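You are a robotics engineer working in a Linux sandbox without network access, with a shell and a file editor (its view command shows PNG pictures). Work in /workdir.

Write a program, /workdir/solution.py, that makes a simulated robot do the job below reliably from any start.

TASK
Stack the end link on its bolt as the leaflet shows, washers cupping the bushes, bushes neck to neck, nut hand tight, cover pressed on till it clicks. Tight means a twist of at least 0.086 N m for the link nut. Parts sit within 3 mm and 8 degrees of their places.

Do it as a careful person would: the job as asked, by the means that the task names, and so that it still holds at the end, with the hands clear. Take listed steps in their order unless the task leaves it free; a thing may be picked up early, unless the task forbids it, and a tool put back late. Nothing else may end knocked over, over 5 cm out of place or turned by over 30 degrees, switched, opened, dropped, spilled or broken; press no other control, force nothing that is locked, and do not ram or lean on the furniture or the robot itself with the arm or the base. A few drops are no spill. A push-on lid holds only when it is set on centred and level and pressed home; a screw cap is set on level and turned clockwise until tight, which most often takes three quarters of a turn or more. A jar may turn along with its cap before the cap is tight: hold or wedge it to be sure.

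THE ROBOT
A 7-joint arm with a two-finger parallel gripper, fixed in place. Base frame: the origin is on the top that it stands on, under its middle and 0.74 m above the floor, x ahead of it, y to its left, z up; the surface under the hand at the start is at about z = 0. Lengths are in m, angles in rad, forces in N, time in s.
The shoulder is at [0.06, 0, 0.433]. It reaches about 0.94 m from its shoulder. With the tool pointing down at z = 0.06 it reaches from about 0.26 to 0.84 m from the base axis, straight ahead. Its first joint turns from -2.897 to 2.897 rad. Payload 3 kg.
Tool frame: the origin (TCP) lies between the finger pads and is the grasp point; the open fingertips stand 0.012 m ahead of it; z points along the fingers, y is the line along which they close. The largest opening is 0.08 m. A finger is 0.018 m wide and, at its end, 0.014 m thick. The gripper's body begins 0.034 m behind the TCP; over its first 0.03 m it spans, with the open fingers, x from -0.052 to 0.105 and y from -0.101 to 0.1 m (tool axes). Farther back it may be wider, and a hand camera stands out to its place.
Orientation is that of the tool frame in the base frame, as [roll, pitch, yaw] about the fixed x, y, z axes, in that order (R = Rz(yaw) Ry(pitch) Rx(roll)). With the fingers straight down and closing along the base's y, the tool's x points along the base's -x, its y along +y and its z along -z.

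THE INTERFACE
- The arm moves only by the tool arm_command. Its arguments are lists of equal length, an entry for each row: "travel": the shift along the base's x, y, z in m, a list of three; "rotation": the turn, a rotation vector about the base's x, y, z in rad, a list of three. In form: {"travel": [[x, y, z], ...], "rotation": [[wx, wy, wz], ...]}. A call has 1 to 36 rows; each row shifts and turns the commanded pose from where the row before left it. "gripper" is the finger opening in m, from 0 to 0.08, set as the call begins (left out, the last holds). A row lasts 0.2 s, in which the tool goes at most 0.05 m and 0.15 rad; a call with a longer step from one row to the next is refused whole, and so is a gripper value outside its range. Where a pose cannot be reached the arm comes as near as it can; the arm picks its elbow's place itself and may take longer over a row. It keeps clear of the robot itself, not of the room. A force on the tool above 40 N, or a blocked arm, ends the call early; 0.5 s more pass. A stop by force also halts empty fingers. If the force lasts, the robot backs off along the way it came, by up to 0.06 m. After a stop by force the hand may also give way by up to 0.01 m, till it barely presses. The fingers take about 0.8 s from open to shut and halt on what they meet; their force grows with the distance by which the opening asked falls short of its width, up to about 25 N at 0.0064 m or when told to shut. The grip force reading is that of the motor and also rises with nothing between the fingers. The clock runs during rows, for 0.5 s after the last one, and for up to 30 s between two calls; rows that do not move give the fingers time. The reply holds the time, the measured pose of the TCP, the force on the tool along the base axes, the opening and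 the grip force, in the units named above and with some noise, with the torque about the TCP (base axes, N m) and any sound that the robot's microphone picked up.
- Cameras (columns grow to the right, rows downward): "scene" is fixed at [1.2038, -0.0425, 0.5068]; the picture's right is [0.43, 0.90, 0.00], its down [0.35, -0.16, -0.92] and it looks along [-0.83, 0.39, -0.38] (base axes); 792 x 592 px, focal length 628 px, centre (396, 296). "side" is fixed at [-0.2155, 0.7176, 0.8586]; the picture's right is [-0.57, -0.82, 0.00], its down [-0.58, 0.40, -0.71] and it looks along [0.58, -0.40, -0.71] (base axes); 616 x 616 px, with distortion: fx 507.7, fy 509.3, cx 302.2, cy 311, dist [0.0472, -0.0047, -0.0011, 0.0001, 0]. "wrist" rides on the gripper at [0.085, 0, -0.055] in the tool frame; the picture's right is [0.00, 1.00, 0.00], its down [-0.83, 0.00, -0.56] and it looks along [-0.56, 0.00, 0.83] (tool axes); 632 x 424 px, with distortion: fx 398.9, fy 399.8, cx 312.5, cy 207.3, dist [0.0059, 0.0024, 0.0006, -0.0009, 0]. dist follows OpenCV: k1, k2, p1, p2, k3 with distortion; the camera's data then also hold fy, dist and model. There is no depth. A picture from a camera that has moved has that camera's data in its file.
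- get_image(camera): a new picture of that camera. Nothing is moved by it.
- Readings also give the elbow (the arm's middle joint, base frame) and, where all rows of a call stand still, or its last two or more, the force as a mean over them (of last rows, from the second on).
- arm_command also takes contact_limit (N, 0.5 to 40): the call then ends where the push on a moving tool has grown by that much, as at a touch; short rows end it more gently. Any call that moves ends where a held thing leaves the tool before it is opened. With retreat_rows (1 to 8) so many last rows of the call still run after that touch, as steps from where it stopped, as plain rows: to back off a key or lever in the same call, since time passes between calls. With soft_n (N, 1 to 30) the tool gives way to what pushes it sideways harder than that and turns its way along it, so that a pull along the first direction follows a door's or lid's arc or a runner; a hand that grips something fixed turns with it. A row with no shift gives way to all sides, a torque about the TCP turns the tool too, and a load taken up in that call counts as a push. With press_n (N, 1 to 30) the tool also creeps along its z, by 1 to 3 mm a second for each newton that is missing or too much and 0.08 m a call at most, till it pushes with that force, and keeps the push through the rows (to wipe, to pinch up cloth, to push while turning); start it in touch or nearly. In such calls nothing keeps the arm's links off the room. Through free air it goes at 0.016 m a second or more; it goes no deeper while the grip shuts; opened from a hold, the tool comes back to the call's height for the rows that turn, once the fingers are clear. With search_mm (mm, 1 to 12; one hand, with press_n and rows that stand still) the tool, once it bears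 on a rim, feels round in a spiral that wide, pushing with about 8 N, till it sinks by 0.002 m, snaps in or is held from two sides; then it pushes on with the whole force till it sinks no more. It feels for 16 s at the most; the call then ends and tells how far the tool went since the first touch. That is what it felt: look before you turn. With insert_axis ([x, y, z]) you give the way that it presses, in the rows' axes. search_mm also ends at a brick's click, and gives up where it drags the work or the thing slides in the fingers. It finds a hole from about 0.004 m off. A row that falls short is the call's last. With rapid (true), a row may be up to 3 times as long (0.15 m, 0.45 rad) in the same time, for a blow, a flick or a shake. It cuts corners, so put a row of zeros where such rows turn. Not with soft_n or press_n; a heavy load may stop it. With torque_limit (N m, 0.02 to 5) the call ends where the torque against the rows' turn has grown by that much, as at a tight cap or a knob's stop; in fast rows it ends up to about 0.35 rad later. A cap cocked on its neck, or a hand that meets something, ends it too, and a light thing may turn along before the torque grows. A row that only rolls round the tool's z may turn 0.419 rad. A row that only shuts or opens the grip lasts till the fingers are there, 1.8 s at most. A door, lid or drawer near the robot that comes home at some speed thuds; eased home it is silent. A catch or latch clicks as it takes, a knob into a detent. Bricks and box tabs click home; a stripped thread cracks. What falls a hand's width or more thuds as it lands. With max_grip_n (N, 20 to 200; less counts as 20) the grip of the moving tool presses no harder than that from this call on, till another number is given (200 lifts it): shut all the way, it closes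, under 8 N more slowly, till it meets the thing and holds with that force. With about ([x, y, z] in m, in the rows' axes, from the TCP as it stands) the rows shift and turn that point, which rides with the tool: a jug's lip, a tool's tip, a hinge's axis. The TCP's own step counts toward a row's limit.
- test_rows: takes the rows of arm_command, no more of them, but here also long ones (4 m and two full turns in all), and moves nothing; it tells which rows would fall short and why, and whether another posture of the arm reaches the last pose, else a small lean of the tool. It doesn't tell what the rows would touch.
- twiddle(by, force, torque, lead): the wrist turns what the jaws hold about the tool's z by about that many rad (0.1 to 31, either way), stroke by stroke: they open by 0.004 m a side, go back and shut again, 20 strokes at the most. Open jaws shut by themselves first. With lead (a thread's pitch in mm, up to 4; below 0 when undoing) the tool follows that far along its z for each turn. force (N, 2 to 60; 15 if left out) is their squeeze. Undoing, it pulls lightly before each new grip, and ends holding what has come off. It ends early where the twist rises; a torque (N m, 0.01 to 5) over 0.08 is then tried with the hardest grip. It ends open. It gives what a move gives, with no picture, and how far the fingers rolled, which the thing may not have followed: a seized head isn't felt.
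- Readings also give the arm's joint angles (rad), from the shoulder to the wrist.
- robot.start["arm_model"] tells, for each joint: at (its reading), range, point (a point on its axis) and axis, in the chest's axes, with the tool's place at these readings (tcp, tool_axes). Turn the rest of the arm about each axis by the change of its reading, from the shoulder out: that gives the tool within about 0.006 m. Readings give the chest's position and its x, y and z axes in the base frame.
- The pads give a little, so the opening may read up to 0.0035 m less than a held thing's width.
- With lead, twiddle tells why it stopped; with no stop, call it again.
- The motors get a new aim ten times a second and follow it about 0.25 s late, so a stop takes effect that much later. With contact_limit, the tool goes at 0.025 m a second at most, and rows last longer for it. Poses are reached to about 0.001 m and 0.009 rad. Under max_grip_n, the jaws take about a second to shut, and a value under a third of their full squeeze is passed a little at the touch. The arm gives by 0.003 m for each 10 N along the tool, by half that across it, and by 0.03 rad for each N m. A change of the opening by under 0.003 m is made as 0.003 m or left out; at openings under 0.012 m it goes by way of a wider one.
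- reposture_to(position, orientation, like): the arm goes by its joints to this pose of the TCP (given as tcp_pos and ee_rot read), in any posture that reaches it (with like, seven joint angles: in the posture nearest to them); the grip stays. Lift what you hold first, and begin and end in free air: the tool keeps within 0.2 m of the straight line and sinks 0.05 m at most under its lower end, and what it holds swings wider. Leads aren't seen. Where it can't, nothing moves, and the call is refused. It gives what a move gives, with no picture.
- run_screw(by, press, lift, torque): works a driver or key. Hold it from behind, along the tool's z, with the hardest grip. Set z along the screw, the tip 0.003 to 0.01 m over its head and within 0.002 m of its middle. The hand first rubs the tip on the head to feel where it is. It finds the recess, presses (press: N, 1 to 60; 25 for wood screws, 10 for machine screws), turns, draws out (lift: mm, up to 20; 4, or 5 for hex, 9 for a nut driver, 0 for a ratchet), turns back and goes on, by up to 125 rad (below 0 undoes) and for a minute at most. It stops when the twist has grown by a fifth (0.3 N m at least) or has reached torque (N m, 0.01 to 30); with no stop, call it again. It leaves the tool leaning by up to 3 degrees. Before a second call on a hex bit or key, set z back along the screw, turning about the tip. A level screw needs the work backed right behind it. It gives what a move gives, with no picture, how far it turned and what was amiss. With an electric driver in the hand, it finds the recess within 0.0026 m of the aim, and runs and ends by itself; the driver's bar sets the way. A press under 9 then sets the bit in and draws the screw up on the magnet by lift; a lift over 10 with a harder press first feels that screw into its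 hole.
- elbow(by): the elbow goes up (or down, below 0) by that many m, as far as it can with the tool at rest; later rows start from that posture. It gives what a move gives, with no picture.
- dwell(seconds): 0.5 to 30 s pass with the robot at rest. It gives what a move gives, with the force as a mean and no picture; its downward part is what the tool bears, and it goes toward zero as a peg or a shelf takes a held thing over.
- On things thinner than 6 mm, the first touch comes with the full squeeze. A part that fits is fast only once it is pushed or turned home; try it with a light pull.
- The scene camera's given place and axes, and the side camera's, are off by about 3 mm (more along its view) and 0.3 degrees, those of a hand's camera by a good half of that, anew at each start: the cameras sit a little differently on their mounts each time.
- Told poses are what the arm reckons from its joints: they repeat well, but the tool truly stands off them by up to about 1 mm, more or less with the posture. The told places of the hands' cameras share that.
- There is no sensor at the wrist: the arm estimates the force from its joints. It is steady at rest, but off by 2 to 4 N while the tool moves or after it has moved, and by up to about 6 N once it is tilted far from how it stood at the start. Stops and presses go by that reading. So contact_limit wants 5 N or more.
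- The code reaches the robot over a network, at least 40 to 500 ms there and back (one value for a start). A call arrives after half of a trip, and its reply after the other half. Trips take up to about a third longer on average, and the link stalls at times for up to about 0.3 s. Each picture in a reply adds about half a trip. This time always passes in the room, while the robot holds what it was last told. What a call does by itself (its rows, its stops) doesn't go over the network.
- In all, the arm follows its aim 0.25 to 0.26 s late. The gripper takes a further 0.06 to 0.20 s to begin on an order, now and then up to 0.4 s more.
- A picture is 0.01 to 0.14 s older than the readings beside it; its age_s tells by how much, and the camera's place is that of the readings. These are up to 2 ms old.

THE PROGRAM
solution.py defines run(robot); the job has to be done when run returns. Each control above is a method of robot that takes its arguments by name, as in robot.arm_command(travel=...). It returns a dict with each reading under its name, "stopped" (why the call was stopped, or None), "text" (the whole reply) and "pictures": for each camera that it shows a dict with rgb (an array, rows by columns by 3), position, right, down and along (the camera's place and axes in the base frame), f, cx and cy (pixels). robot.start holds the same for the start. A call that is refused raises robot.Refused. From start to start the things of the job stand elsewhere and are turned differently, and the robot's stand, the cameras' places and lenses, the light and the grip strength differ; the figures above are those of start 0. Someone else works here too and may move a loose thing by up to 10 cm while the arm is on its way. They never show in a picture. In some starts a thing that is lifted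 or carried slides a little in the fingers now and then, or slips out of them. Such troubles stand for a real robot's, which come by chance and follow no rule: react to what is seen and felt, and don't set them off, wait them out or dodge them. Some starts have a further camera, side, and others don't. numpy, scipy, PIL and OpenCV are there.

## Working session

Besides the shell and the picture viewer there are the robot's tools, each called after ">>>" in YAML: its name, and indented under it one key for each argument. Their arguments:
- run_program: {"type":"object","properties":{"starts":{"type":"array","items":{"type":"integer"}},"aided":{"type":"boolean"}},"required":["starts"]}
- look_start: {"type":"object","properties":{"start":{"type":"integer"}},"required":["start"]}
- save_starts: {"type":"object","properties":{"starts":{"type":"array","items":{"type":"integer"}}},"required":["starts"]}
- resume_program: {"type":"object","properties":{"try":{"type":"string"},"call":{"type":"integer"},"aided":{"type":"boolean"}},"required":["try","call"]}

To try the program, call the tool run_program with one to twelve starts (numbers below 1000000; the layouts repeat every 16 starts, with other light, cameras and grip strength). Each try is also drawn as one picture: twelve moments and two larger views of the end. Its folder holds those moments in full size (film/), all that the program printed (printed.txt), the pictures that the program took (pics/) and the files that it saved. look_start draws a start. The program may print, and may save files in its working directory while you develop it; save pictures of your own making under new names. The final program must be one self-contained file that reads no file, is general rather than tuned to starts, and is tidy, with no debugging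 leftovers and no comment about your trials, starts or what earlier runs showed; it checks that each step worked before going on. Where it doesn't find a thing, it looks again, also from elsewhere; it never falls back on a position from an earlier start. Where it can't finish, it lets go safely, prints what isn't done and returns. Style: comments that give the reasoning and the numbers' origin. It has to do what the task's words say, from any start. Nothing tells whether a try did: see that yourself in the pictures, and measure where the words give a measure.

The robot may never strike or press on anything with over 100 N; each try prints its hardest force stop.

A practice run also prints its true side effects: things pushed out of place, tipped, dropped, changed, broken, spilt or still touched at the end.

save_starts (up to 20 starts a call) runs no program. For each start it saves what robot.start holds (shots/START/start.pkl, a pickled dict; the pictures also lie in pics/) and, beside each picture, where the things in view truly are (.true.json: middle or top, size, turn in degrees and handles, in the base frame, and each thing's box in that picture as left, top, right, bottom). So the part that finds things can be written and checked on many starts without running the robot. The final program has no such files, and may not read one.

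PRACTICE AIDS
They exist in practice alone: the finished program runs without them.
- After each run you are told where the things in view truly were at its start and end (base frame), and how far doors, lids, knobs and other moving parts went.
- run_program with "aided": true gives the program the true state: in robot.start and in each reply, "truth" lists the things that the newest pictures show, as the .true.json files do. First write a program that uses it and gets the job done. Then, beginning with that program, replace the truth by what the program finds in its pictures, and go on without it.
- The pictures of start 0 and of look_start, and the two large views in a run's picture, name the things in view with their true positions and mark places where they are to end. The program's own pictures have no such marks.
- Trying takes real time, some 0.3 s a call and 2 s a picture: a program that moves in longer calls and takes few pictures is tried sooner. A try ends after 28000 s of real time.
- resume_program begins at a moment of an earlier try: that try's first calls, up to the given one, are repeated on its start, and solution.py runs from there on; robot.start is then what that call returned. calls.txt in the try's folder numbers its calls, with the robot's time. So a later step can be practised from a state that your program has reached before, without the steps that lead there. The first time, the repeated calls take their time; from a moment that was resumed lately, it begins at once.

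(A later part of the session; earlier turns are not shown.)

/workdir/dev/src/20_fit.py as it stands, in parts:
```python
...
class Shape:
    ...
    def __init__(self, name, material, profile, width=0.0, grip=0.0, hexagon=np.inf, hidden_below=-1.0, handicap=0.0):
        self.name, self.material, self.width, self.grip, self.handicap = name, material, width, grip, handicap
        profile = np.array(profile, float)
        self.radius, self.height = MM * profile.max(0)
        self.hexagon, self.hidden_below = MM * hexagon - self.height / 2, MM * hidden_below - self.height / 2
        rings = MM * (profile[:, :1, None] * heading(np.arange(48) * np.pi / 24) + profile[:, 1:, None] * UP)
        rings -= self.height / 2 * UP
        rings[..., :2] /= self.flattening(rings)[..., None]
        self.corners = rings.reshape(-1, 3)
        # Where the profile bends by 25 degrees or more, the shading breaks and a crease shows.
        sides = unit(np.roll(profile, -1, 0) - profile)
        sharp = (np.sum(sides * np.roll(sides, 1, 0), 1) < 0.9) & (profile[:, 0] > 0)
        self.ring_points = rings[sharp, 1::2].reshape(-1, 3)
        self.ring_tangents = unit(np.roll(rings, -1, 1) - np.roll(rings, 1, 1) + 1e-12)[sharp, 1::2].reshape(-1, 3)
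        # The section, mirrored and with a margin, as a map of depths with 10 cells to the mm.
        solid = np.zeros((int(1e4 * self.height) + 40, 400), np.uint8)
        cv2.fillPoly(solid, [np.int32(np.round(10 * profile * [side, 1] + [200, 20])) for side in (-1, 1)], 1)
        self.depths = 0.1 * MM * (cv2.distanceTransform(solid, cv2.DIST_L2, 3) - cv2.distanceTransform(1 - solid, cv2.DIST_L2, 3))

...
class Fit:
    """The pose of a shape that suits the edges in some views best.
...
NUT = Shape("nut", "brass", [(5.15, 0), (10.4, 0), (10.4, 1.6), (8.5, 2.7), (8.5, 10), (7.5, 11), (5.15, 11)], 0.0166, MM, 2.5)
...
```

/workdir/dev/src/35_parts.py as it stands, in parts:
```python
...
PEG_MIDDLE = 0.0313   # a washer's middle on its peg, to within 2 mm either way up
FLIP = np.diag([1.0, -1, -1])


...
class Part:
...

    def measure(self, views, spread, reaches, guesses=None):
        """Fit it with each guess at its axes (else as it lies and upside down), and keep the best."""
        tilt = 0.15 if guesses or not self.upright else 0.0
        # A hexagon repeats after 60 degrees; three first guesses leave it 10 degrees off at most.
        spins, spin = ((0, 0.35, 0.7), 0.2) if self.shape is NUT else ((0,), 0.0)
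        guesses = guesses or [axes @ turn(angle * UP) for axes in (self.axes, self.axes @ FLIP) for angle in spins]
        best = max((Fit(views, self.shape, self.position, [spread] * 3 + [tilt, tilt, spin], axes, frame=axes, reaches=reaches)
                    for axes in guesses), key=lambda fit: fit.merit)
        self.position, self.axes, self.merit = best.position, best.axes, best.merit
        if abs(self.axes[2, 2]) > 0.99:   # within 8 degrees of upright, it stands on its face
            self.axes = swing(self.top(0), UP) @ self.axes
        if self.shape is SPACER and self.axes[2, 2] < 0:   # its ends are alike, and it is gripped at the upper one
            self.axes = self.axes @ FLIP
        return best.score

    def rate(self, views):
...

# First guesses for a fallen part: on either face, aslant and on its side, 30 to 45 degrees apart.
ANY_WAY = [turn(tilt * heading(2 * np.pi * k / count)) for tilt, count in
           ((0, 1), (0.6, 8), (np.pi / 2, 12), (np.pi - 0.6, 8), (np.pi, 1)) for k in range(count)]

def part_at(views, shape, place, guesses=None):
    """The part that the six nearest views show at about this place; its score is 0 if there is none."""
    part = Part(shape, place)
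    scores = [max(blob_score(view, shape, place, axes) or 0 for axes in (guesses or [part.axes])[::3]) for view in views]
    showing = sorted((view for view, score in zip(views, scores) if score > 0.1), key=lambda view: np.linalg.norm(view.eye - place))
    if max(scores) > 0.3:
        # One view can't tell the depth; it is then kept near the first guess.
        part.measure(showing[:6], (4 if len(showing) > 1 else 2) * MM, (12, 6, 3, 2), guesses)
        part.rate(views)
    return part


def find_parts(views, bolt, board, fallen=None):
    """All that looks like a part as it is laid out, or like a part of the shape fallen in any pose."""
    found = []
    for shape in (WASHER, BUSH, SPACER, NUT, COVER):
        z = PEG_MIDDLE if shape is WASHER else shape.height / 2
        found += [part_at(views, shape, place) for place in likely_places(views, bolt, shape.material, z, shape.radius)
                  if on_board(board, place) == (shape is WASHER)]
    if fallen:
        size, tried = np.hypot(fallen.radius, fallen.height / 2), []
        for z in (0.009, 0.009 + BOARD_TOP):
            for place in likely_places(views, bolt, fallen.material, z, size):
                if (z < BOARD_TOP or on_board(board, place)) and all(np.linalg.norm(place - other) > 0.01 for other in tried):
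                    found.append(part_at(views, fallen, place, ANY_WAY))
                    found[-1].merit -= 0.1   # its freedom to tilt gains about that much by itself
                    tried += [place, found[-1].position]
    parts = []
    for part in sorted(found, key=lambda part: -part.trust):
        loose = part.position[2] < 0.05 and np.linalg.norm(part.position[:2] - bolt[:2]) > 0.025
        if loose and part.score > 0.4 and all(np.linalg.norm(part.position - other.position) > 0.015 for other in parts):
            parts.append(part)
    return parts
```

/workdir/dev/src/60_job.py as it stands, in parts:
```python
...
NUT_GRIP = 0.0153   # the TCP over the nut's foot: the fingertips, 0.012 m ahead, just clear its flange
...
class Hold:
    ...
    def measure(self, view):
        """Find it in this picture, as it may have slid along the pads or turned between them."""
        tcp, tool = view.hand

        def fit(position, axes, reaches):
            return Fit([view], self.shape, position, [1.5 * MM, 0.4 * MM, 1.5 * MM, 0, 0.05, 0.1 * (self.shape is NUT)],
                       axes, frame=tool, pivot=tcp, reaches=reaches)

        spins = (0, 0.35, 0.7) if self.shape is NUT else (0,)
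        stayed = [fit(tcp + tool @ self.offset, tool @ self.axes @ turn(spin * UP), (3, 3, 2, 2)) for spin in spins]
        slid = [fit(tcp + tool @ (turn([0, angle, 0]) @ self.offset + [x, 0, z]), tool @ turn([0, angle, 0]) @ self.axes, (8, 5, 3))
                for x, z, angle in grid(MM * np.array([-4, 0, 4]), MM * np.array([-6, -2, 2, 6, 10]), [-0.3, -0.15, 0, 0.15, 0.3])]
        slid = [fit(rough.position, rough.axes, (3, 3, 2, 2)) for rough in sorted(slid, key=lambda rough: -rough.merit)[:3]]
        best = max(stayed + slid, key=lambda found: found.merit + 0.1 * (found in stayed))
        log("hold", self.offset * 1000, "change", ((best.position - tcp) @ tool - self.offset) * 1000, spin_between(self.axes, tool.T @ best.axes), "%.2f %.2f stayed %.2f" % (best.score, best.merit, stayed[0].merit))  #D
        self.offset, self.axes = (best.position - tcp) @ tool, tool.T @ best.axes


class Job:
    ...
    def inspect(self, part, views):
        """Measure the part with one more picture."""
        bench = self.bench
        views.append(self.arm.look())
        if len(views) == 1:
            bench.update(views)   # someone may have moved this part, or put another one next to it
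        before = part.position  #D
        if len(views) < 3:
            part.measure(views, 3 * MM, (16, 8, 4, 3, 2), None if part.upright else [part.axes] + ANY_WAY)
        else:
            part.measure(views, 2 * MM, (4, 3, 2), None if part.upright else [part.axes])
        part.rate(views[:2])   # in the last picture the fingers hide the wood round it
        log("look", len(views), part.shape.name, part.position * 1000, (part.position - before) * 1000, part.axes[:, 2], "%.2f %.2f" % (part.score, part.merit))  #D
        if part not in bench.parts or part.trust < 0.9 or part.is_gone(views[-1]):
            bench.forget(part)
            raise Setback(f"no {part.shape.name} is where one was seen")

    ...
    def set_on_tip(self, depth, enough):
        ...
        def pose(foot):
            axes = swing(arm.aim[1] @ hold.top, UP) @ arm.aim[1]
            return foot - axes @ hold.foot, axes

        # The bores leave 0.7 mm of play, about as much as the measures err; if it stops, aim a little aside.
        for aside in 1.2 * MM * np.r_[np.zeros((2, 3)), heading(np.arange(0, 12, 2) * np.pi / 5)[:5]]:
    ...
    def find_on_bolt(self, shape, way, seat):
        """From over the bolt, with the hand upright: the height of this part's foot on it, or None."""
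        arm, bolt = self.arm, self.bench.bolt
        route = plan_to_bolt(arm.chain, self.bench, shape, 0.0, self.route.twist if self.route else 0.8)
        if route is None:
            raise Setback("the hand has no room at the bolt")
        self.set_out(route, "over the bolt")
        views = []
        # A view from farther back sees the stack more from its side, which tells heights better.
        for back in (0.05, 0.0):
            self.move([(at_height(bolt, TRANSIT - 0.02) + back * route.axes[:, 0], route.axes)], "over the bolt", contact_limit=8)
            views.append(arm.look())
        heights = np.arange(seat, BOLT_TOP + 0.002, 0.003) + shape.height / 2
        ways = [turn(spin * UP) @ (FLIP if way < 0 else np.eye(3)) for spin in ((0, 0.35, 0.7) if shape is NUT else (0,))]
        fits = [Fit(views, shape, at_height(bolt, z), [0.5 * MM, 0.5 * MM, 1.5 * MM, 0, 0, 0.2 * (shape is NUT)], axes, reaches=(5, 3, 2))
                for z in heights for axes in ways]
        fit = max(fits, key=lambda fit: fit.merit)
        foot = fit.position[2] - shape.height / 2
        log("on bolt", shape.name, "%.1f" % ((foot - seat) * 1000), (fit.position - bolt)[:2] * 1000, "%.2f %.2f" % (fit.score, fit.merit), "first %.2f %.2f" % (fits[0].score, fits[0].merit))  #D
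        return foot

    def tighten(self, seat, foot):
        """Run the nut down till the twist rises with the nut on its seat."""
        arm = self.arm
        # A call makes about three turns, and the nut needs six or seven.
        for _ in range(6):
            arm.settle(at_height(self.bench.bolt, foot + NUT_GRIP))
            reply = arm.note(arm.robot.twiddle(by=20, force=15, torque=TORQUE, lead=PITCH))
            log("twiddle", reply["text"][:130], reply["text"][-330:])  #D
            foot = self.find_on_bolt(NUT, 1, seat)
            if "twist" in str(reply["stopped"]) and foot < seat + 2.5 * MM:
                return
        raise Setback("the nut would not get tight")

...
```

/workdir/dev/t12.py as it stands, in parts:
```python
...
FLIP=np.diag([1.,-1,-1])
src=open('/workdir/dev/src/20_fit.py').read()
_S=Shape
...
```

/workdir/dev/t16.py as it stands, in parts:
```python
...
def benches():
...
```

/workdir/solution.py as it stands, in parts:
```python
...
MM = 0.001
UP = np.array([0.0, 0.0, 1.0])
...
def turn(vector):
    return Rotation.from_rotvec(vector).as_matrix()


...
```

View /workdir/dev/o.png

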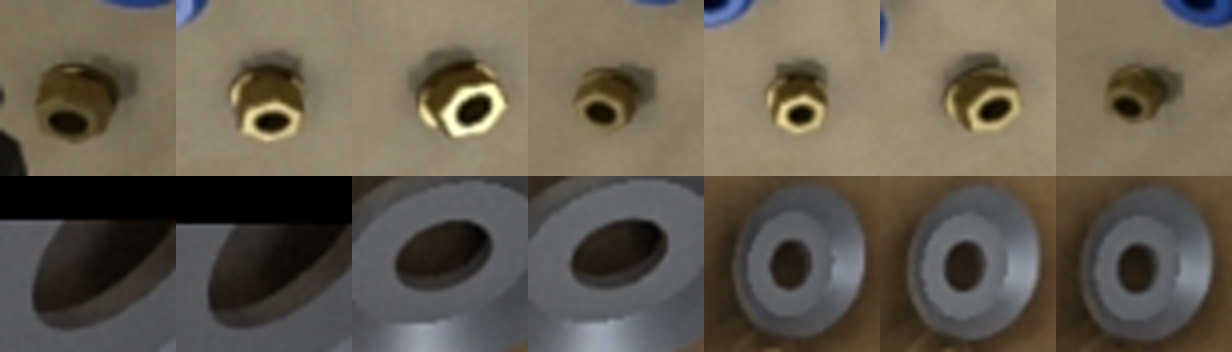

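```bash
cd /workdir; python3 - <<'E'
p='/workdir/dev/src/35_parts.py'; s=open(p).read()
a=s.index("    def measure(self, views"); b=s.index("        if abs(self.axes[2, 2]) > 0.99:")
s=s[:a]+'''    def measure(self, views, spread, reaches, any_way=False):
        """Fit it as it lies and upside down, or lying in any way, and keep the best."""
        def merit(fit):
            return fit.merit - 0.15 * (abs(fit.axes[2, 2]) < 0.99)   # what the freedom to tilt gains by itself

        tilt = 0.15 if any_way or not self.upright else 0.0
        best = max((Fit(views, self.shape, self.position, [spread] * 3 + [tilt, tilt, 0.2 * (self.shape is NUT)],
                        axes @ spin, frame=axes, reaches=reaches)
                    for axes in [self.axes, self.axes @ FLIP] + ANY_WAY * any_way for spin in self.shape.spins), key=merit)
        self.position, self.axes, self.merit = best.position, best.axes, merit(best)
'''+s[b:]
s=s.replace("        return best.score\n","")
blk=s[s.index("# First guesses for a fallen part"):s.index("def part_at")]
s=s.replace(blk,"")
s=s.replace("FLIP = np.diag([1.0, -1, -1])\n","FLIP = np.diag([1.0, -1, -1])\n"+blk.rstrip()+"\n")
s=s.replace("def part_at(views, shape, place, guesses=None):","def part_at(views, shape, place, any_way=False):")
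s=s.replace("for axes in (guesses or [part.axes])[::3])","for axes in (ANY_WAY[::3] if any_way else [part.axes]))")
s=s.replace("(12, 6, 3, 2), guesses)","(12, 6, 3, 2), any_way)")
s=s.replace("""place, ANY_WAY))
                    found[-1].merit -= 0.1   # its freedom to tilt gains about that much by itself
""","""place, any_way=True))
""")
open(p,'w').write(s)
p='/workdir/dev/src/20_fit.py'; s=open(p).read()
s=s.replace("""        rings = MM * (profile""","""        # A hexagon repeats after 60 degrees; three first guesses at its spin leave it 10 degrees off at most.
        self.spins = [turn(angle * UP) for angle in ((0, 0.35, 0.7) if hexagon < np.inf else (0,))]
        rings = MM * (profile""")
open(p,'w').write(s)
p='/workdir/dev/src/60_job.py'; s=open(p).read()
s=s.replace("""        spins = (0, 0.35, 0.7) if self.shape is NUT else (0,)
""","").replace("tool @ self.axes @ turn(spin * UP), (3, 3, 2, 2)) for spin in spins]","tool @ self.axes @ spin, (3, 3, 2, 2)) for spin in self.shape.spins]")
s=s.replace("""(16, 8, 4, 3, 2), None if part.upright else [part.axes] + ANY_WAY)""","""(16, 8, 4, 3, 2), any_way=part.merit < 1.3 or not part.upright)""")
s=s.replace("""(4, 3, 2), None if part.upright else [part.axes])""","(4, 3, 2))")
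s=s.replace("""        ways = [turn(spin * UP) @ (FLIP if way < 0 else np.eye(3)) for spin in ((0, 0.35, 0.7) if shape is NUT else (0,))]
""","""        ways = [spin @ FLIP if way < 0 else spin for spin in shape.spins]
""")
s=s.replace("""        return foot

    def tighten""","""        # A part that is there has a merit of 1.4 or more; the one under it comes to 1 at most in its stead.
        return foot if fit.merit > 1.15 else None

    def tighten""")
s=s.replace("""            foot = self.find_on_bolt(NUT, 1, seat)
            if""","""            foot = self.find_on_bolt(NUT, 1, seat) or arm.position[2]
            if""")
s=s.replace("""            foot = self.find_on_bolt(NUT, 1, seat) or arm.position[2]
""","""            felt = arm.position[2] - NUT_GRIP
            foot = self.find_on_bolt(NUT, 1, seat) or felt
""")
open(p,'w').write(s)
E
dev/build.sh; python3 -m pyflakes solution.py 2>/dev/null | head
```

```text
(no output)
```

>>> run_program:
  starts: [64,67,69,71]

```text
start 64: the program ran to its end; ended at 1212 s after 636 calls; force stops 0; side effects: none; picture: runs/012_start64/film.png
truly, at the start (base frame, m): cup washer middle [0.214, 0.247, 0.033], turned -14.0 degrees; link bush middle [0.602, 0.425, 0.01], turned -1.0 degrees; link bush middle [0.686, 0.137, 0.01], turned -20.0 degrees; cup washer middle [0.23, 0.309, 0.029], turned -14.0 degrees; link spacer middle [0.67, 0.314, 0.025], turned -134.0 degrees; cup washer middle [0.317, 0.287, 0.033], turned -14.0 degrees; link bush middle [0.449, 0.402, 0.01], turned 142.0 degrees; link bush middle [0.656, 0.269, 0.01], turned 4.0 degrees; cup washer middle [0.301, 0.225, 0.029], turned -14.0 degrees; link nut middle [0.527, 0.138, 0.006], turned -154.0 degrees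; nut cover middle [0.721, 0.371, 0.009], turned -50.0 degrees
truly, at the end (base frame, m): cup washer middle [0.45, 0.29, 0.129], turned -25.0 degrees; link bush middle [0.451, 0.29, 0.137], turned -7.0 degrees; link bush middle [0.45, 0.29, 0.156], turned 8.0 degrees; cup washer middle [0.45, 0.29, 0.165], turned -39.0 degrees; link spacer middle [0.45, 0.29, 0.101], turned -125.0 degrees; cup washer middle [0.451, 0.29, 0.037], turned -21.0 degrees; link bush middle [0.451, 0.29, 0.045], turned 135.0 degrees; link bush middle [0.45, 0.289, 0.064], turned -22.0 degrees; cup washer middle [0.451, 0.29, 0.073], turned -23.0 degrees; link nut middle [0.45, 0.29, 0.173], turned -115.0 degrees; nut cover middle [0.45, 0.29, 0.178], turned -46.0 degrees; leaflet middle [0.343, 0.54, 0.133], turned -1.0 degrees; washer board middle [0.266, 0.267, 0.018], turned -14.0 degrees

start 67: the program ran to its end; ended at 1186 s after 555 calls; force stops 0; side effects: none; picture: runs/012_start67/film.png
truly, at the start (base frame, m): cup washer middle [0.168, -0.39, 0.033], turned -19.0 degrees; link bush middle [0.361, -0.415, 0.01], turned 10.0 degrees; link bush middle [0.782, -0.36, 0.01], turned -13.0 degrees; cup washer middle [0.189, -0.329, 0.029], turned -19.0 degrees; link spacer middle [0.665, -0.206, 0.025], turned -94.0 degrees; cup washer middle [0.274, -0.359, 0.033], turned -19.0 degrees; link bush middle [0.604, -0.179, 0.01], turned 62.0 degrees; link bush middle [0.625, -0.28, 0.01], turned 3.0 degrees; cup washer middle [0.253, -0.419, 0.029], turned -19.0 degrees; link nut middle [0.716, -0.151, 0.006], turned -25.0 degrees; nut cover middle [0.541, -0.312, 0.009], turned -63.0 degrees; leaflet middle [0.387, 0.029, 0.133], turned 0.0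 degrees; side view leaflet middle [0.737, 0.054, 0.133], turned 1.0 degrees
truly, at the end (base frame, m): cup washer middle [0.5, -0.26, 0.129], turned 27.0 degrees; link bush middle [0.5, -0.26, 0.137], turned 34.0 degrees; link bush middle [0.5, -0.261, 0.156], turned -18.0 degrees; cup washer middle [0.501, -0.26, 0.165], turned 12.0 degrees; link spacer middle [0.5, -0.26, 0.101], turned -106.0 degrees; cup washer middle [0.5, -0.261, 0.037], turned 13.0 degrees; link bush middle [0.5, -0.26, 0.045], turned 52.0 degrees; link bush middle [0.5, -0.261, 0.064], turned 1.0 degrees; cup washer middle [0.5, -0.261, 0.073], turned 18.0 degrees; link nut middle [0.5, -0.26, 0.173], turned -17.0 degrees; nut cover middle [0.5, -0.26, 0.178], turned -66.0 degrees; leaflet middle [0.387, 0.029, 0.133], turned 0.0 degrees

start 69: the program crashed; ended at 1016 s after 520 calls; force stops 0; side effects: none; picture: runs/012_start69/film.png
truly, at the start (base frame, m): cup washer middle [0.22, 0.296, 0.033], turned -28.0 degrees; link bush middle [0.477, 0.133, 0.01], turned 127.0 degrees; link bush middle [0.698, 0.192, 0.01], turned 14.0 degrees; cup washer middle [0.249, 0.352, 0.029], turned -28.0 degrees; link spacer middle [0.593, 0.152, 0.025], turned 84.0 degrees; cup washer middle [0.329, 0.311, 0.033], turned -28.0 degrees; link bush middle [0.508, 0.19, 0.01], turned 72.0 degrees; link bush middle [0.626, 0.338, 0.01], turned -19.0 degrees; cup washer middle [0.299, 0.254, 0.029], turned -28.0 degrees; link nut middle [0.656, 0.467, 0.006], turned -32.0 degrees; nut cover middle [0.807, 0.168, 0.009], turned 116.0 degrees
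truly, at the end (base frame, m): cup washer middle [0.5, 0.24, 0.129], turned -58.0 degrees; link bush middle [0.5, 0.24, 0.137], turned 138.0 degrees; link bush middle [0.5, 0.24, 0.156], turned 27.0 degrees; cup washer middle [0.5, 0.239, 0.165], turned -60.0 degrees; link spacer middle [0.499, 0.24, 0.101], turned 97.0 degrees; cup washer middle [0.5, 0.24, 0.037], turned -25.0 degrees; link bush middle [0.5, 0.24, 0.045], turned 78.0 degrees; link bush middle [0.5, 0.24, 0.064], turned -21.0 degrees; cup washer middle [0.5, 0.24, 0.073], turned -46.0 degrees; link nut middle [0.5, 0.24, 0.173], turned 65.0 degrees; nut cover middle [0.807, 0.168, 0.009], turned 116.0 degrees; side view leaflet middle [0.815, 0.428, 0.133], turned 2.0 degrees
Traceback (most recent call last):
  File "solution.py", line 1443, in run
    _run(robot)
    ~~~~^^^^^^^
  File "solution.py", line 1421, in run
    job.add(*step)
    ~~~~~~~^^^^^^^
  File "solution.py", line 1407, in add
    self.take(part, way)
    ~~~~~~~~~^^^^^^^^^^^
  File "solution.py", line 1229, in take
    self.inspect(part, views)
    ~~~~~~~~~~~~^^^^^^^^^^^^^
  File "solution.py", line 1208, in inspect
    part.measure(views, 3 * MM, (16, 8, 4, 3, 2), any_way=part.merit < 1.3 or not part.upright)
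    ~~~~~~~~~~~~^^^^^^^^^^^^^^^^^^^^^^^^^^^^^^^^^^^^^^^^^^^^^^^^^^^^^^^^^^^^^^^^^^^^^^^^^^^^^^^
  File "solution.py", line 533, in measure
    for axes in [self.axes, self.axes @ FLIP] + ANY_WAY * any_way for spin in self.shape.spins), key=merit)
                                                ~~~~~~~~^~~~~~~~~
TypeError: can't multiply sequence by non-int of type 'numpy.bool'

start 71: the program crashed; ended at 812 s after 515 calls; force stops 0; side effects: none; picture: runs/012_start71/film.png
truly, at the start (base frame, m): cup washer middle [0.622, 0.28, 0.033], turned -140.0 degrees; link bush middle [0.276, -0.054, 0.01], turned -169.0 degrees; link bush middle [0.273, -0.132, 0.01], turned -135.0 degrees; cup washer middle [0.663, 0.231, 0.029], turned -140.0 degrees; link spacer middle [0.455, -0.076, 0.025], turned -59.0 degrees; cup washer middle [0.594, 0.173, 0.033], turned -140.0 degrees; link bush middle [0.36, 0.128, 0.01], turned 40.0 degrees; link bush middle [0.308, 0.065, 0.01], turned -161.0 degrees; cup washer middle [0.552, 0.223, 0.029], turned -140.0 degrees; link nut middle [0.237, -0.191, 0.006], turned 112.0 degrees; nut cover middle [0.44, 0.094, 0.009], turned -34.0 degrees
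truly, at the end (base frame, m): cup washer middle [0.452, 0.042, 0.128], turned -161.0 degrees; link bush middle [0.452, 0.042, 0.137], turned 112.0 degrees; link bush middle [0.453, 0.043, 0.156], turned -96.0 degrees; cup washer middle [0.453, 0.043, 0.165], turned -155.0 degrees; link spacer middle [0.453, 0.043, 0.101], turned -42.0 degrees; cup washer middle [0.453, 0.042, 0.037], turned -149.0 degrees; link bush middle [0.453, 0.042, 0.045], turned 19.0 degrees; link bush middle [0.452, 0.042, 0.064], turned -170.0 degrees; cup washer middle [0.453, 0.042, 0.073], turned -158.0 degrees; link nut middle [0.237, -0.191, 0.006], turned 112.0 degrees; nut cover middle [0.44, 0.094, 0.009], turned -34.0 degrees; side view leaflet middle [0.467, -0.376, 0.133], turned -140.0 degrees
Traceback (most recent call last):
  File "solution.py", line 1443, in run
    _run(robot)
    ~~~~^^^^^^^
  File "solution.py", line 1421, in run
    job.add(*step)
    ~~~~~~~^^^^^^^
  File "solution.py", line 1407, in add
    self.take(part, way)
    ~~~~~~~~~^^^^^^^^^^^
  File "solution.py", line 1227, in take
    self.inspect(part, views)
    ~~~~~~~~~~~~^^^^^^^^^^^^^
  File "solution.py", line 1208, in inspect
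    part.measure(views, 3 * MM, (16, 8, 4, 3, 2), any_way=part.merit < 1.3 or not part.upright)
    ~~~~~~~~~~~~^^^^^^^^^^^^^^^^^^^^^^^^^^^^^^^^^^^^^^^^^^^^^^^^^^^^^^^^^^^^^^^^^^^^^^^^^^^^^^^
  File "solution.py", line 533, in measure
    for axes in [self.axes, self.axes @ FLIP] + ANY_WAY * any_way for spin in self.shape.spins), key=merit)
                                                ~~~~~~~~^~~~~~~~~
TypeError: can't multiply sequence by non-int of type 'numpy.bool'
```

```bash
cd /workdir; sed -i 's/ANY_WAY \* any_way for/(ANY_WAY if any_way else []) for/' dev/src/35_parts.py; cut -c1-200 runs/012_start64/log.txt | grep -v '^\[21\]    ' | head -150
```

```text
[21] calibration [450.5  289.97  89.42] [ 0.28  0.17 -2.61 -1.42 -1.73 -2.37] 0.6933577977193357 [-0.597  0.504  0.056]
[21] survey [0.27  0.266 0.018] [[[0.551, 0.442], [0.131, 0.45]], [[0.797, 0.482], [0.635, 0.508]]]
[21] plan washer 1 [0.317 0.287 0.032] twist 0.8 lean 0.00 gap 18 [107.  89.  71.  54.  39.  28.  26.] 62.1
[22] look 1 washer [317.7  287.52  32.68] [0.61 0.43 0.96] [0. 0. 1.] 1.00 1.99
[23] look 2 washer [317.71 287.35  33.02] [ 0.004 -0.168  0.335] [0. 0. 1.] 1.00 1.94
[23] replan twist 0.8 lean 0.00 gap 16
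[24] look 3 washer [317.59 287.47  32.8 ] [-0.113  0.115 -0.223] [0. 0. 1.] 1.00 1.83
[24] gripped 0.0302 37.6 [ 1.03 -0.    1.5 ] level -0.00 [0.7, -0.4, 0.4]
[26] hold [ 1.03 -0.    1.5 ] change [-0.535  0.317 -0.101] [-0.    -0.003 -0.   ] 0.73 1.71 stayed 1.71
[27] tip [  0.34   0.68 -12.75] [0.1, -0.3, 0.2]
[27] reply 118.3 [451.  290.6 152.7] thud None [0.1, -1.5, 1.3] 0.0411
[29] on bolt washer 0.5 [0.293 0.108] 0.83 1.71 first 0.83 1.71
[29] plan bush 1 [0.45  0.402 0.009] twist 0.5 lean 0.00 gap 11 [106.  84.  63.  43.  26.  16.  11.] 134.6
[30] look 1 bush [449.51 402.17   9.92] [-0.207  0.053  0.721] [0. 0. 1.] 0.96 2.08
[31] look 2 bush [449.12 402.01  10.46] [-0.392 -0.155  0.533] [0. 0. 1.] 0.96 2.00
[31] replan twist 0.5 lean 0.00 gap 11
[32] look 3 bush [449.27 402.29   9.9 ] [ 0.153  0.282 -0.551] [0. 0. 1.] 0.96 1.96
[32] gripped 0.0294 37.6 [-0.33  0.    5.7 ] level -0.00 [2.0, -0.1, -1.3]
[34] hold [-0.33  0.    5.7 ] change [ 0.475 -0.056 -0.188] [ 0.     0.001 -0.   ] 0.68 2.03 stayed 2.03
[35] tip [  0.4   -0.07 -13.01] [0.9, 0.5, -0.1]
[35] reply 191.9 [450.8 290.3 152.3] thud None [0.3, -0.5, 1.8] 0.0403
[37] on bolt bush 0.5 [0.77  0.134] 0.62 1.57 first 0.62 1.57
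[37] plan bush -1 [0.657 0.269 0.009] twist 0.8 lean 0.20 gap 18 [139. 124. 112. 102.  97.  84.  64.] 208.3
[38] look 1 bush [656.14 268.68  10.7 ] [-0.46 -0.39  1.31] [ 0.  0. -1.] 0.97 2.32
[39] look 2 bush [656.24 268.91  10.31] [ 0.1    0.226 -0.395] [ 0.  0. -1.] 0.98 2.27
[39] replan twist 0.8 lean 0.20 gap 18
[40] look 3 bush [656.27 269.06  10.11] [ 0.026  0.155 -0.196] [ 0.  0. -1.] 0.98 2.13
[40] gripped 0.0294 37.3 [1.7  0.   5.97] level 0.20 [2.3, -1.2, -0.4]
[41] reply 243.5 [651.4 270.2 251.2] thud stopped in row 8: the held thing left the tool; the commanded pose is now the measured one [2.7, 0.2, 0.5] 0.0
[41] SETBACK the bush slipped out on the way to the bolt 245.0
[48] survey [0.27  0.266 0.018] [[[0.552, 0.442], [0.13, 0.45]], [[0.796, 0.48], [0.634, 0.506]]]
[48]     bush [0.651 0.271 0.01 ] [ 0.  0. -1.] 0.99 2.13
[48]     bush [0.689 0.136 0.008] [ 0.  0. -1.] 0.97 1.98
[48]     nut [0.528 0.137 0.005] [0. 0. 1.] 1.00 1.76
[48]     washer [0.302 0.225 0.029] [ 0.  0. -1.] 1.00 1.74
[48]     bush [0.603 0.425 0.01 ] [0. 0. 1.] 0.99 1.75
[48]     spacer [0.672 0.314 0.024] [0. 0. 1.] 0.72 2.16
[48]     washer [0.214 0.247 0.032] [0. 0. 1.] 1.00 1.48
[48]     washer [0.23  0.31  0.028] [ 0.  0. -1.] 0.96 1.40
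[48]     cover [0.722 0.372 0.008] [0. 0. 1.] 0.88 1.55
[48] plan bush -1 [0.651 0.271 0.01 ] twist 0.8 lean 0.20 gap 18 [135. 119. 106.  97.  91.  84.  64.] 268.3
[49] look 1 bush [650.32 269.97  10.75] [-0.37 -0.65  0.94] [ 0.  0. -1.] 0.97 2.29
[50] look 2 bush [650.31 270.37  10.16] [-0.003  0.4   -0.59 ] [ 0.  0. -1.] 0.98 2.17
[50] replan twist 0.8 lean 0.20 gap 18
[51] look 3 bush [650.36 270.42  10.08] [ 0.045  0.044 -0.08 ] [ 0.  0. -1.] 0.98 2.11
[51] gripped 0.0289 36.6 [ 1.51 -0.    6.45] level 0.20 [-0.1, -0.6, 0.2]
[53] hold [ 1.51 -0.    6.45] change [ 0.85   0.213 -0.08 ] [-0.    -0.008  0.   ] 0.73 2.23 stayed 2.23
[54] tip [  0.53  -0.2  -12.6 ] [-0.7, -0.5, 0.2]
[56] on bolt bush 0.4 [-0.469  0.035] 0.73 1.69 first 0.73 1.69
[56] plan washer -1 [0.302 0.225 0.029] twist 0.2 lean 0.00 gap 19 [147. 141. 130. 119. 111. 106.  93.] 351.5
[57] look 1 washer [301.7  225.57  29.18] [0.139 0.583 0.204] [ 0.  0. -1.] 0.99 2.25
[58] look 2 washer [301.78 225.72  28.81] [ 0.084  0.146 -0.37 ] [ 0.  0. -1.] 0.96 2.04
[58] replan twist 0.2 lean 0.00 gap 18
[59] look 3 washer [301.67 225.56  29.05] [-0.115 -0.16   0.242] [ 0.  0. -1.] 0.96 2.03
[59] gripped 0.0304 36.5 [ 0.47 -0.    3.95] level 0.00 [0.9, -0.9, -0.2]
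[61] hold [ 0.47 -0.    3.95] change [ 0.097  0.182 -0.428] [ 0.    -0.009 -0.   ] 0.71 2.01 stayed 2.01
[62] tip [  0.28   0.54 -13.27] [1.8, -0.8, 0.6]
[64] on bolt washer 0.1 [0.078 0.521] 0.82 1.89 first 0.82 1.89
[64] plan spacer 0 [0.672 0.314 0.024] twist 0.8 lean 0.00 gap 49 [157. 145. 135. 127. 121. 117. 113.] 419.6
[65] look 1 spacer [670.91 314.14  25.08] [-0.83 -0.32  1.01] [0. 0. 1.] 0.60 1.85
[66] look 2 spacer [670.7  313.87  25.89] [-0.206 -0.271  0.814] [0. 0. 1.] 0.66 1.56
[66] replan twist 0.8 lean 0.00 gap 51
[67] look 3 spacer [670.79 314.02  25.62] [ 0.086  0.155 -0.266] [0. 0. 1.] 0.66 1.42
[67] gripped 0.019 37.0 [-0.42  0.   14.78] level -0.00 [0.9, 0.9, 0.0]
[69] hold [-0.42  0.   14.78] change [ 0.262 -0.285 -0.011] [ 0.    -0.015  0.   ] 0.47 0.82 stayed 0.82
[70] tip [  0.01   0.2  -12.87] [1.6, -0.5, 0.9]
[72] on bolt spacer -0.1 [-0.644  0.108] 0.77 1.67 first 0.77 1.67
[72] plan washer 1 [0.214 0.247 0.032] twist 2.6 lean 0.00 gap 18 [153. 144. 134. 129. 123. 104.  83.] 490.6
[73] look 1 washer [214.28 248.02  32.7 ] [0.09 0.55 1.15] [0. 0. 1.] 0.98 1.98
[74] look 2 washer [214.41 248.24  33.05] [0.131 0.215 0.348] [0. 0. 1.] 0.98 1.94
[74] replan twist 2.6 lean 0.00 gap 17
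[75] look 3 washer [214.18 248.22  32.7 ] [-0.227 -0.024 -0.342] [0. 0. 1.] 0.98 1.94
[75] gripped 0.0302 37.2 [0.3 0.  1.4] level -0.00 [-1.3, 0.4, -0.8]
[77] hold [0.3 0.  1.4] change [-0.637 -0.309  0.011] [ 0.     0.001 -0.   ] 0.74 2.18 stayed 2.18
[78] tip [  0.27   0.6  -12.06] [1.4, -0.3, 1.0]
[80] on bolt washer 0.4 [ 0.238 -0.49 ] 0.74 1.72 first 0.74 1.72
[80] plan bush 1 [0.603 0.425 0.01 ] twist 1.1 lean 0.00 gap 17 [103.  93.  83.  74.  64.  55.  46.] 558.0
[81] look 1 bush [602.78 424.97   9.79] [-0.201  0.13   0.095] [0. 0. 1.] 1.00 2.15
[82] look 2 bush [603.05 424.78  10.19] [ 0.264 -0.193  0.4  ] [0. 0. 1.] 0.99 2.14
[82] replan twist 1.1 lean 0.00 gap 17
[83] look 3 bush [603.1  424.78  10.15] [ 0.049  0.009 -0.038] [0. 0. 1.] 0.99 2.10
[83] gripped 0.0289 37.2 [-0.13  0.    4.75] level 0.00 [1.6, -0.8, -0.8]
[85] hold [-0.13  0.    4.75] change [-0.02  -0.143 -0.397] [-0.  0.  0.] 0.71 2.11 stayed 2.11
[86] tip [  0.16  -0.06 -13.05] [3.4, 0.4, -1.1]
[88] on bolt bush -0.3 [0.253 0.361] 0.83 1.76 first 0.81 1.73
[88] plan bush -1 [0.689 0.136 0.008] twist 0.8 lean 0.00 gap 71 [206. 196. 187. 180. 173. 164. 149.] 629.5
[89] look 1 bush [686.96 136.57  10.17] [-1.59  0.35  2.22] [ 0.  0. -1.] 0.95 2.19
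[90] look 2 bush [686.84 136.42  10.54] [-0.11  -0.154  0.368] [ 0.  0. -1.] 0.48 1.03
[90] SETBACK no bush is where one was seen 645.4
[97] survey [0.27  0.266 0.018] [[[0.551, 0.442], [0.129, 0.45]], [[0.788, 0.473], [0.628, 0.51]]]
[97]     nut [0.528 0.137 0.005] [0. 0. 1.] 1.00 1.76
[97]     washer [0.23  0.31  0.028] [ 0.  0. -1.] 0.96 1.40
[97]     cover [0.722 0.372 0.008] [0. 0. 1.] 0.88 1.55
[97]     bush [0.741 0.066 0.008] [ 0.  0. -1.] 0.47 1.91
[97] plan bush -1 [0.741 0.066 0.008] twist 0.8 lean 0.00 gap 1000 [281. 272. 253. 233. 214. 195. 177.] 674.5
[98] look 1 bush [739.29  66.96  10.63] [-2.06  0.89  2.13] [ 0.  0. -1.] 0.97 2.15
[99] look 2 bush [739.58  67.27   9.61] [ 0.29  0.31 -1.01] [ 0.  0. -1.] 0.98 2.12
[99] replan twist 0.8 lean 0.00 gap 214
[100] look 3 bush [739.48  67.15   9.77] [-0.095 -0.115  0.159] [ 0.  0. -1.] 0.98 2.06
[100] gripped 0.0289 37.1 [ 0.22 -0.    6.13] level -0.00 [0.5, 0.1, -2.1]
[102] hold [ 0.22 -0.    6.13] change [ 0.222  0.119 -0.762] [ 0.  0. -0.] 0.72 1.71 stayed 1.71
[103] tip [  0.5    0.09 -12.97] [0.5, 0.0, -0.2]
[105] on bolt bush -0.6 [0.62  0.422] 0.80 1.62 first 0.80 1.62
[105] plan washer -1 [0.23  0.31  0.028] twist 0.8 lean 0.00 gap 19 [156. 143. 131. 121. 112.  98.  82.] 747.0
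[106] look 1 washer [230.16 310.6   28.64] [0.01 0.96 1.02] [ 0.  0. -1.] 0.99 1.88
[107] look 2 washer [230.21 310.21  29.32] [ 0.047 -0.389  0.674] [ 0.  0. -1.] 0.96 1.82
[107] replan twist 0.8 lean 0.00 gap 16
[108] look 3 washer [230.17 310.17  29.29] [-0.039 -0.032 -0.031] [ 0.  0. -1.] 0.96 1.89
[108] gripped 0.0307 37.4 [-0.48 -0.    3.52] level -0.00 [0.9, 0.3, 3.3]
[110] hold [-0.48 -0.    3.52] change [0.286 0.146 0.514] [-0.     0.006  0.   ] 0.68 1.93 stayed 1.93
[111] tip [ -0.07   0.16 -11.98] [1.7, -0.5, -0.4]
[113] on bolt washer -0.3 [0.13 1.09] 0.66 1.50 first 0.66 1.50
[113] plan nut 1 [0.528 0.137 0.005] twist 0.7 lean 0.00 gap 54 [127. 110.  94.  80.  69.  62.  55.] 812.3
[114] look 1 nut [527.31 137.6    5.55] [-0.379  0.194  0.679] [0. 0. 1.] 1.00 2.05
[115] look 2 nut [526.99 137.1    6.86] [-0.32 -0.5   1.31] [0. 0. 1.] 1.00 2.06
[115] replan twist 0.7 lean 0.00 gap 54
[116] look 3 nut [527.27 137.51   6.08] [ 0.277  0.405 -0.778] [0. 0. 1.] 1.00 2.07
[116] gripped 0.0164 36.6 [-0.39 -0.    9.22] level 0.00 [1.8, 1.1, -0.9]
[118] hold [-0.39 -0.    9.22] change [-0.25  0.05  2.05] [-0.    -0.003 -0.004] 0.80 1.94 stayed 0.87
[119] reply 860.5 [450.7 289.7 193.9] None stopped in row 5: the force on the tool changed by as much as was asked; the commanded pose now lies on the ro [1.1, 0.2, 0.8] 0.0161
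[119] tip [-0.15  0.27 -1.38] [1.1, 0.2, 0.8]
[121] on bolt nut 8.2 [-0.117  0.085] 0.71 1.91 first 0.41 0.45
[121] twiddle time: 955.9 | tcp_pos: [0.4501, 0.2898, 0.1854] | ee_rot: [-3.138, -0.003, 1.248] | ft_force: [0.5, 0.4, -1.8] | mean force: [0.72, 0.45,  , -1.8] | mean force: [0.72, 0.45, -2.18] | tor
[123] on bolt nut 2.2 [-0.637 -0.436] 0.72 1.74 first 0.52 1.19
[123] twiddle time: 1038.2 | tcp_pos: [0.4504, 0.2903, 0.1807] | ee_rot: [-3.14, -0.002, 1.195] | ft_force: [1.0, 0.3, 0.7] | mean force: [1.28, 0.28, 0 , 0.7] | mean force: [1.28, 0.28, 0.52] | torqu
[125] on bolt nut -0.7 [-0.26  -0.407] 0.67 1.78 first 0.67 1.73
[125] reply 1083.5 [449.1 290.4 183.2] None the twist at the wrist rose to the torque asked for [1.0, -0.9, -1.7] 0.0307
[125] twiddle time: 1083.5 | tcp_pos: [0.4491, 0.2904, 0.1832] | ee_rot: [3.14, 0.0, 2.705] | ft_force: [1.0, -0.9, -1.7] | mean force: [0.94, -0.85, -1 , 0.07] | opening: 0.0307 | grip_force: 0.1 | j
[127] on bolt nut -0.5 [-0.142 -0.024] 0.54 1.63 first 0.42 1.40
[127] plan cover 1 [0.722 0.372 0.008] twist 0.8 lean 0.00 gap 76 [195. 177. 160. 144. 130. 119. 111.] 1101.4
[128] look 1 cover [721.31 371.25   8.7 ] [-0.95 -0.36  0.82] [0. 0. 1.] 0.89 1.53
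[129] look 2 cover [721.11 370.69   9.92] [-0.2  -0.56  1.22] [0. 0. 1.] 0.92 1.53
[129] replan twist 0.8 lean 0.00 gap 77
[130] look 3 cover [721.26 370.95   9.43] [ 0.145  0.257 -0.495] [0. 0. 1.] 0.92 1.43
[130] gripped 0.025 36.8 [-0.14 -0.    5.77] level -0.01 [-0.6, 0.3, 1.1]
[132] hold [-0.14 -0.    5.77] change [ 0.619 -0.012 -0.281] [0.    0.004 0.   ] 0.79 1.20 stayed 1.20
[133] reply 1148.0 [451.5 290.9 192.7] None stopped in row 5: the force on the tool changed by as much as was asked; the commanded pose now lies on the ro [0.4, 0.3, 1.5] 0.025
[133] tip [0.867 0.373 0.013] [0.4, 0.3, 1.5]
[134] hold [ 0.48 -0.01  5.49] change [ 0.042 -0.116  0.359] [ 0.     0.004 -0.   ] 0.75 1.06 stayed 1.06
[135] reply 1155.2 [449.8 291.  192.4] None stopped in row 5: the force on the tool changed by as much as was asked; the commanded pose now lies on the ro [0.6, -0.1, 0.7] 0.025
[135] tip [-0.581  0.489 -0.65 ] [0.6, -0.1, 0.7]
[136] hold [ 0.53 -0.13  5.85] change [-0.019  0.148 -0.355] [0.    0.004 0.   ] 0.76 1.29 stayed 1.29
[137] reply 1164.5 [451.7 289.9 192.3] None stopped in row 6: the force on the tool changed by as much as was asked; the commanded pose now lies on the ro [1.9, 0.3, -1.7] 0.025
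[137] tip [ 1.12 -0.5  -0.4 ] [1.9, 0.3, -1.7]
[138] hold [0.51 0.02 5.5 ] change [ 0.299  0.119 -0.246] [0.    0.004 0.   ] 0.76 1.27 stayed 1.27
[139] reply 1171.4 [451.2 292.2 193. ] None stopped in row 4: the force on the tool changed by as much as was asked; the commanded pose now lies on the ro [1.1, 0.3, 2.6] 0.025
[139] tip [0.49 1.46 0.55] [1.1, 0.3, 2.6]
[140] hold [0.81 0.14 5.25] change [-0.352  0.071  0.099] [0.    0.013 0.   ] 0.81 1.45 stayed 1.45
[141] reply 1178.8 [450.4 290.1 186. ] None stopped in row 9: the force on the tool changed by as much as was asked; the commanded pose now lies on the ro [1.8, -2.5, -1.1] 0.025
[141] tip [-0.33 -0.21 -6.56] [1.8, -2.5, -1.1]
```

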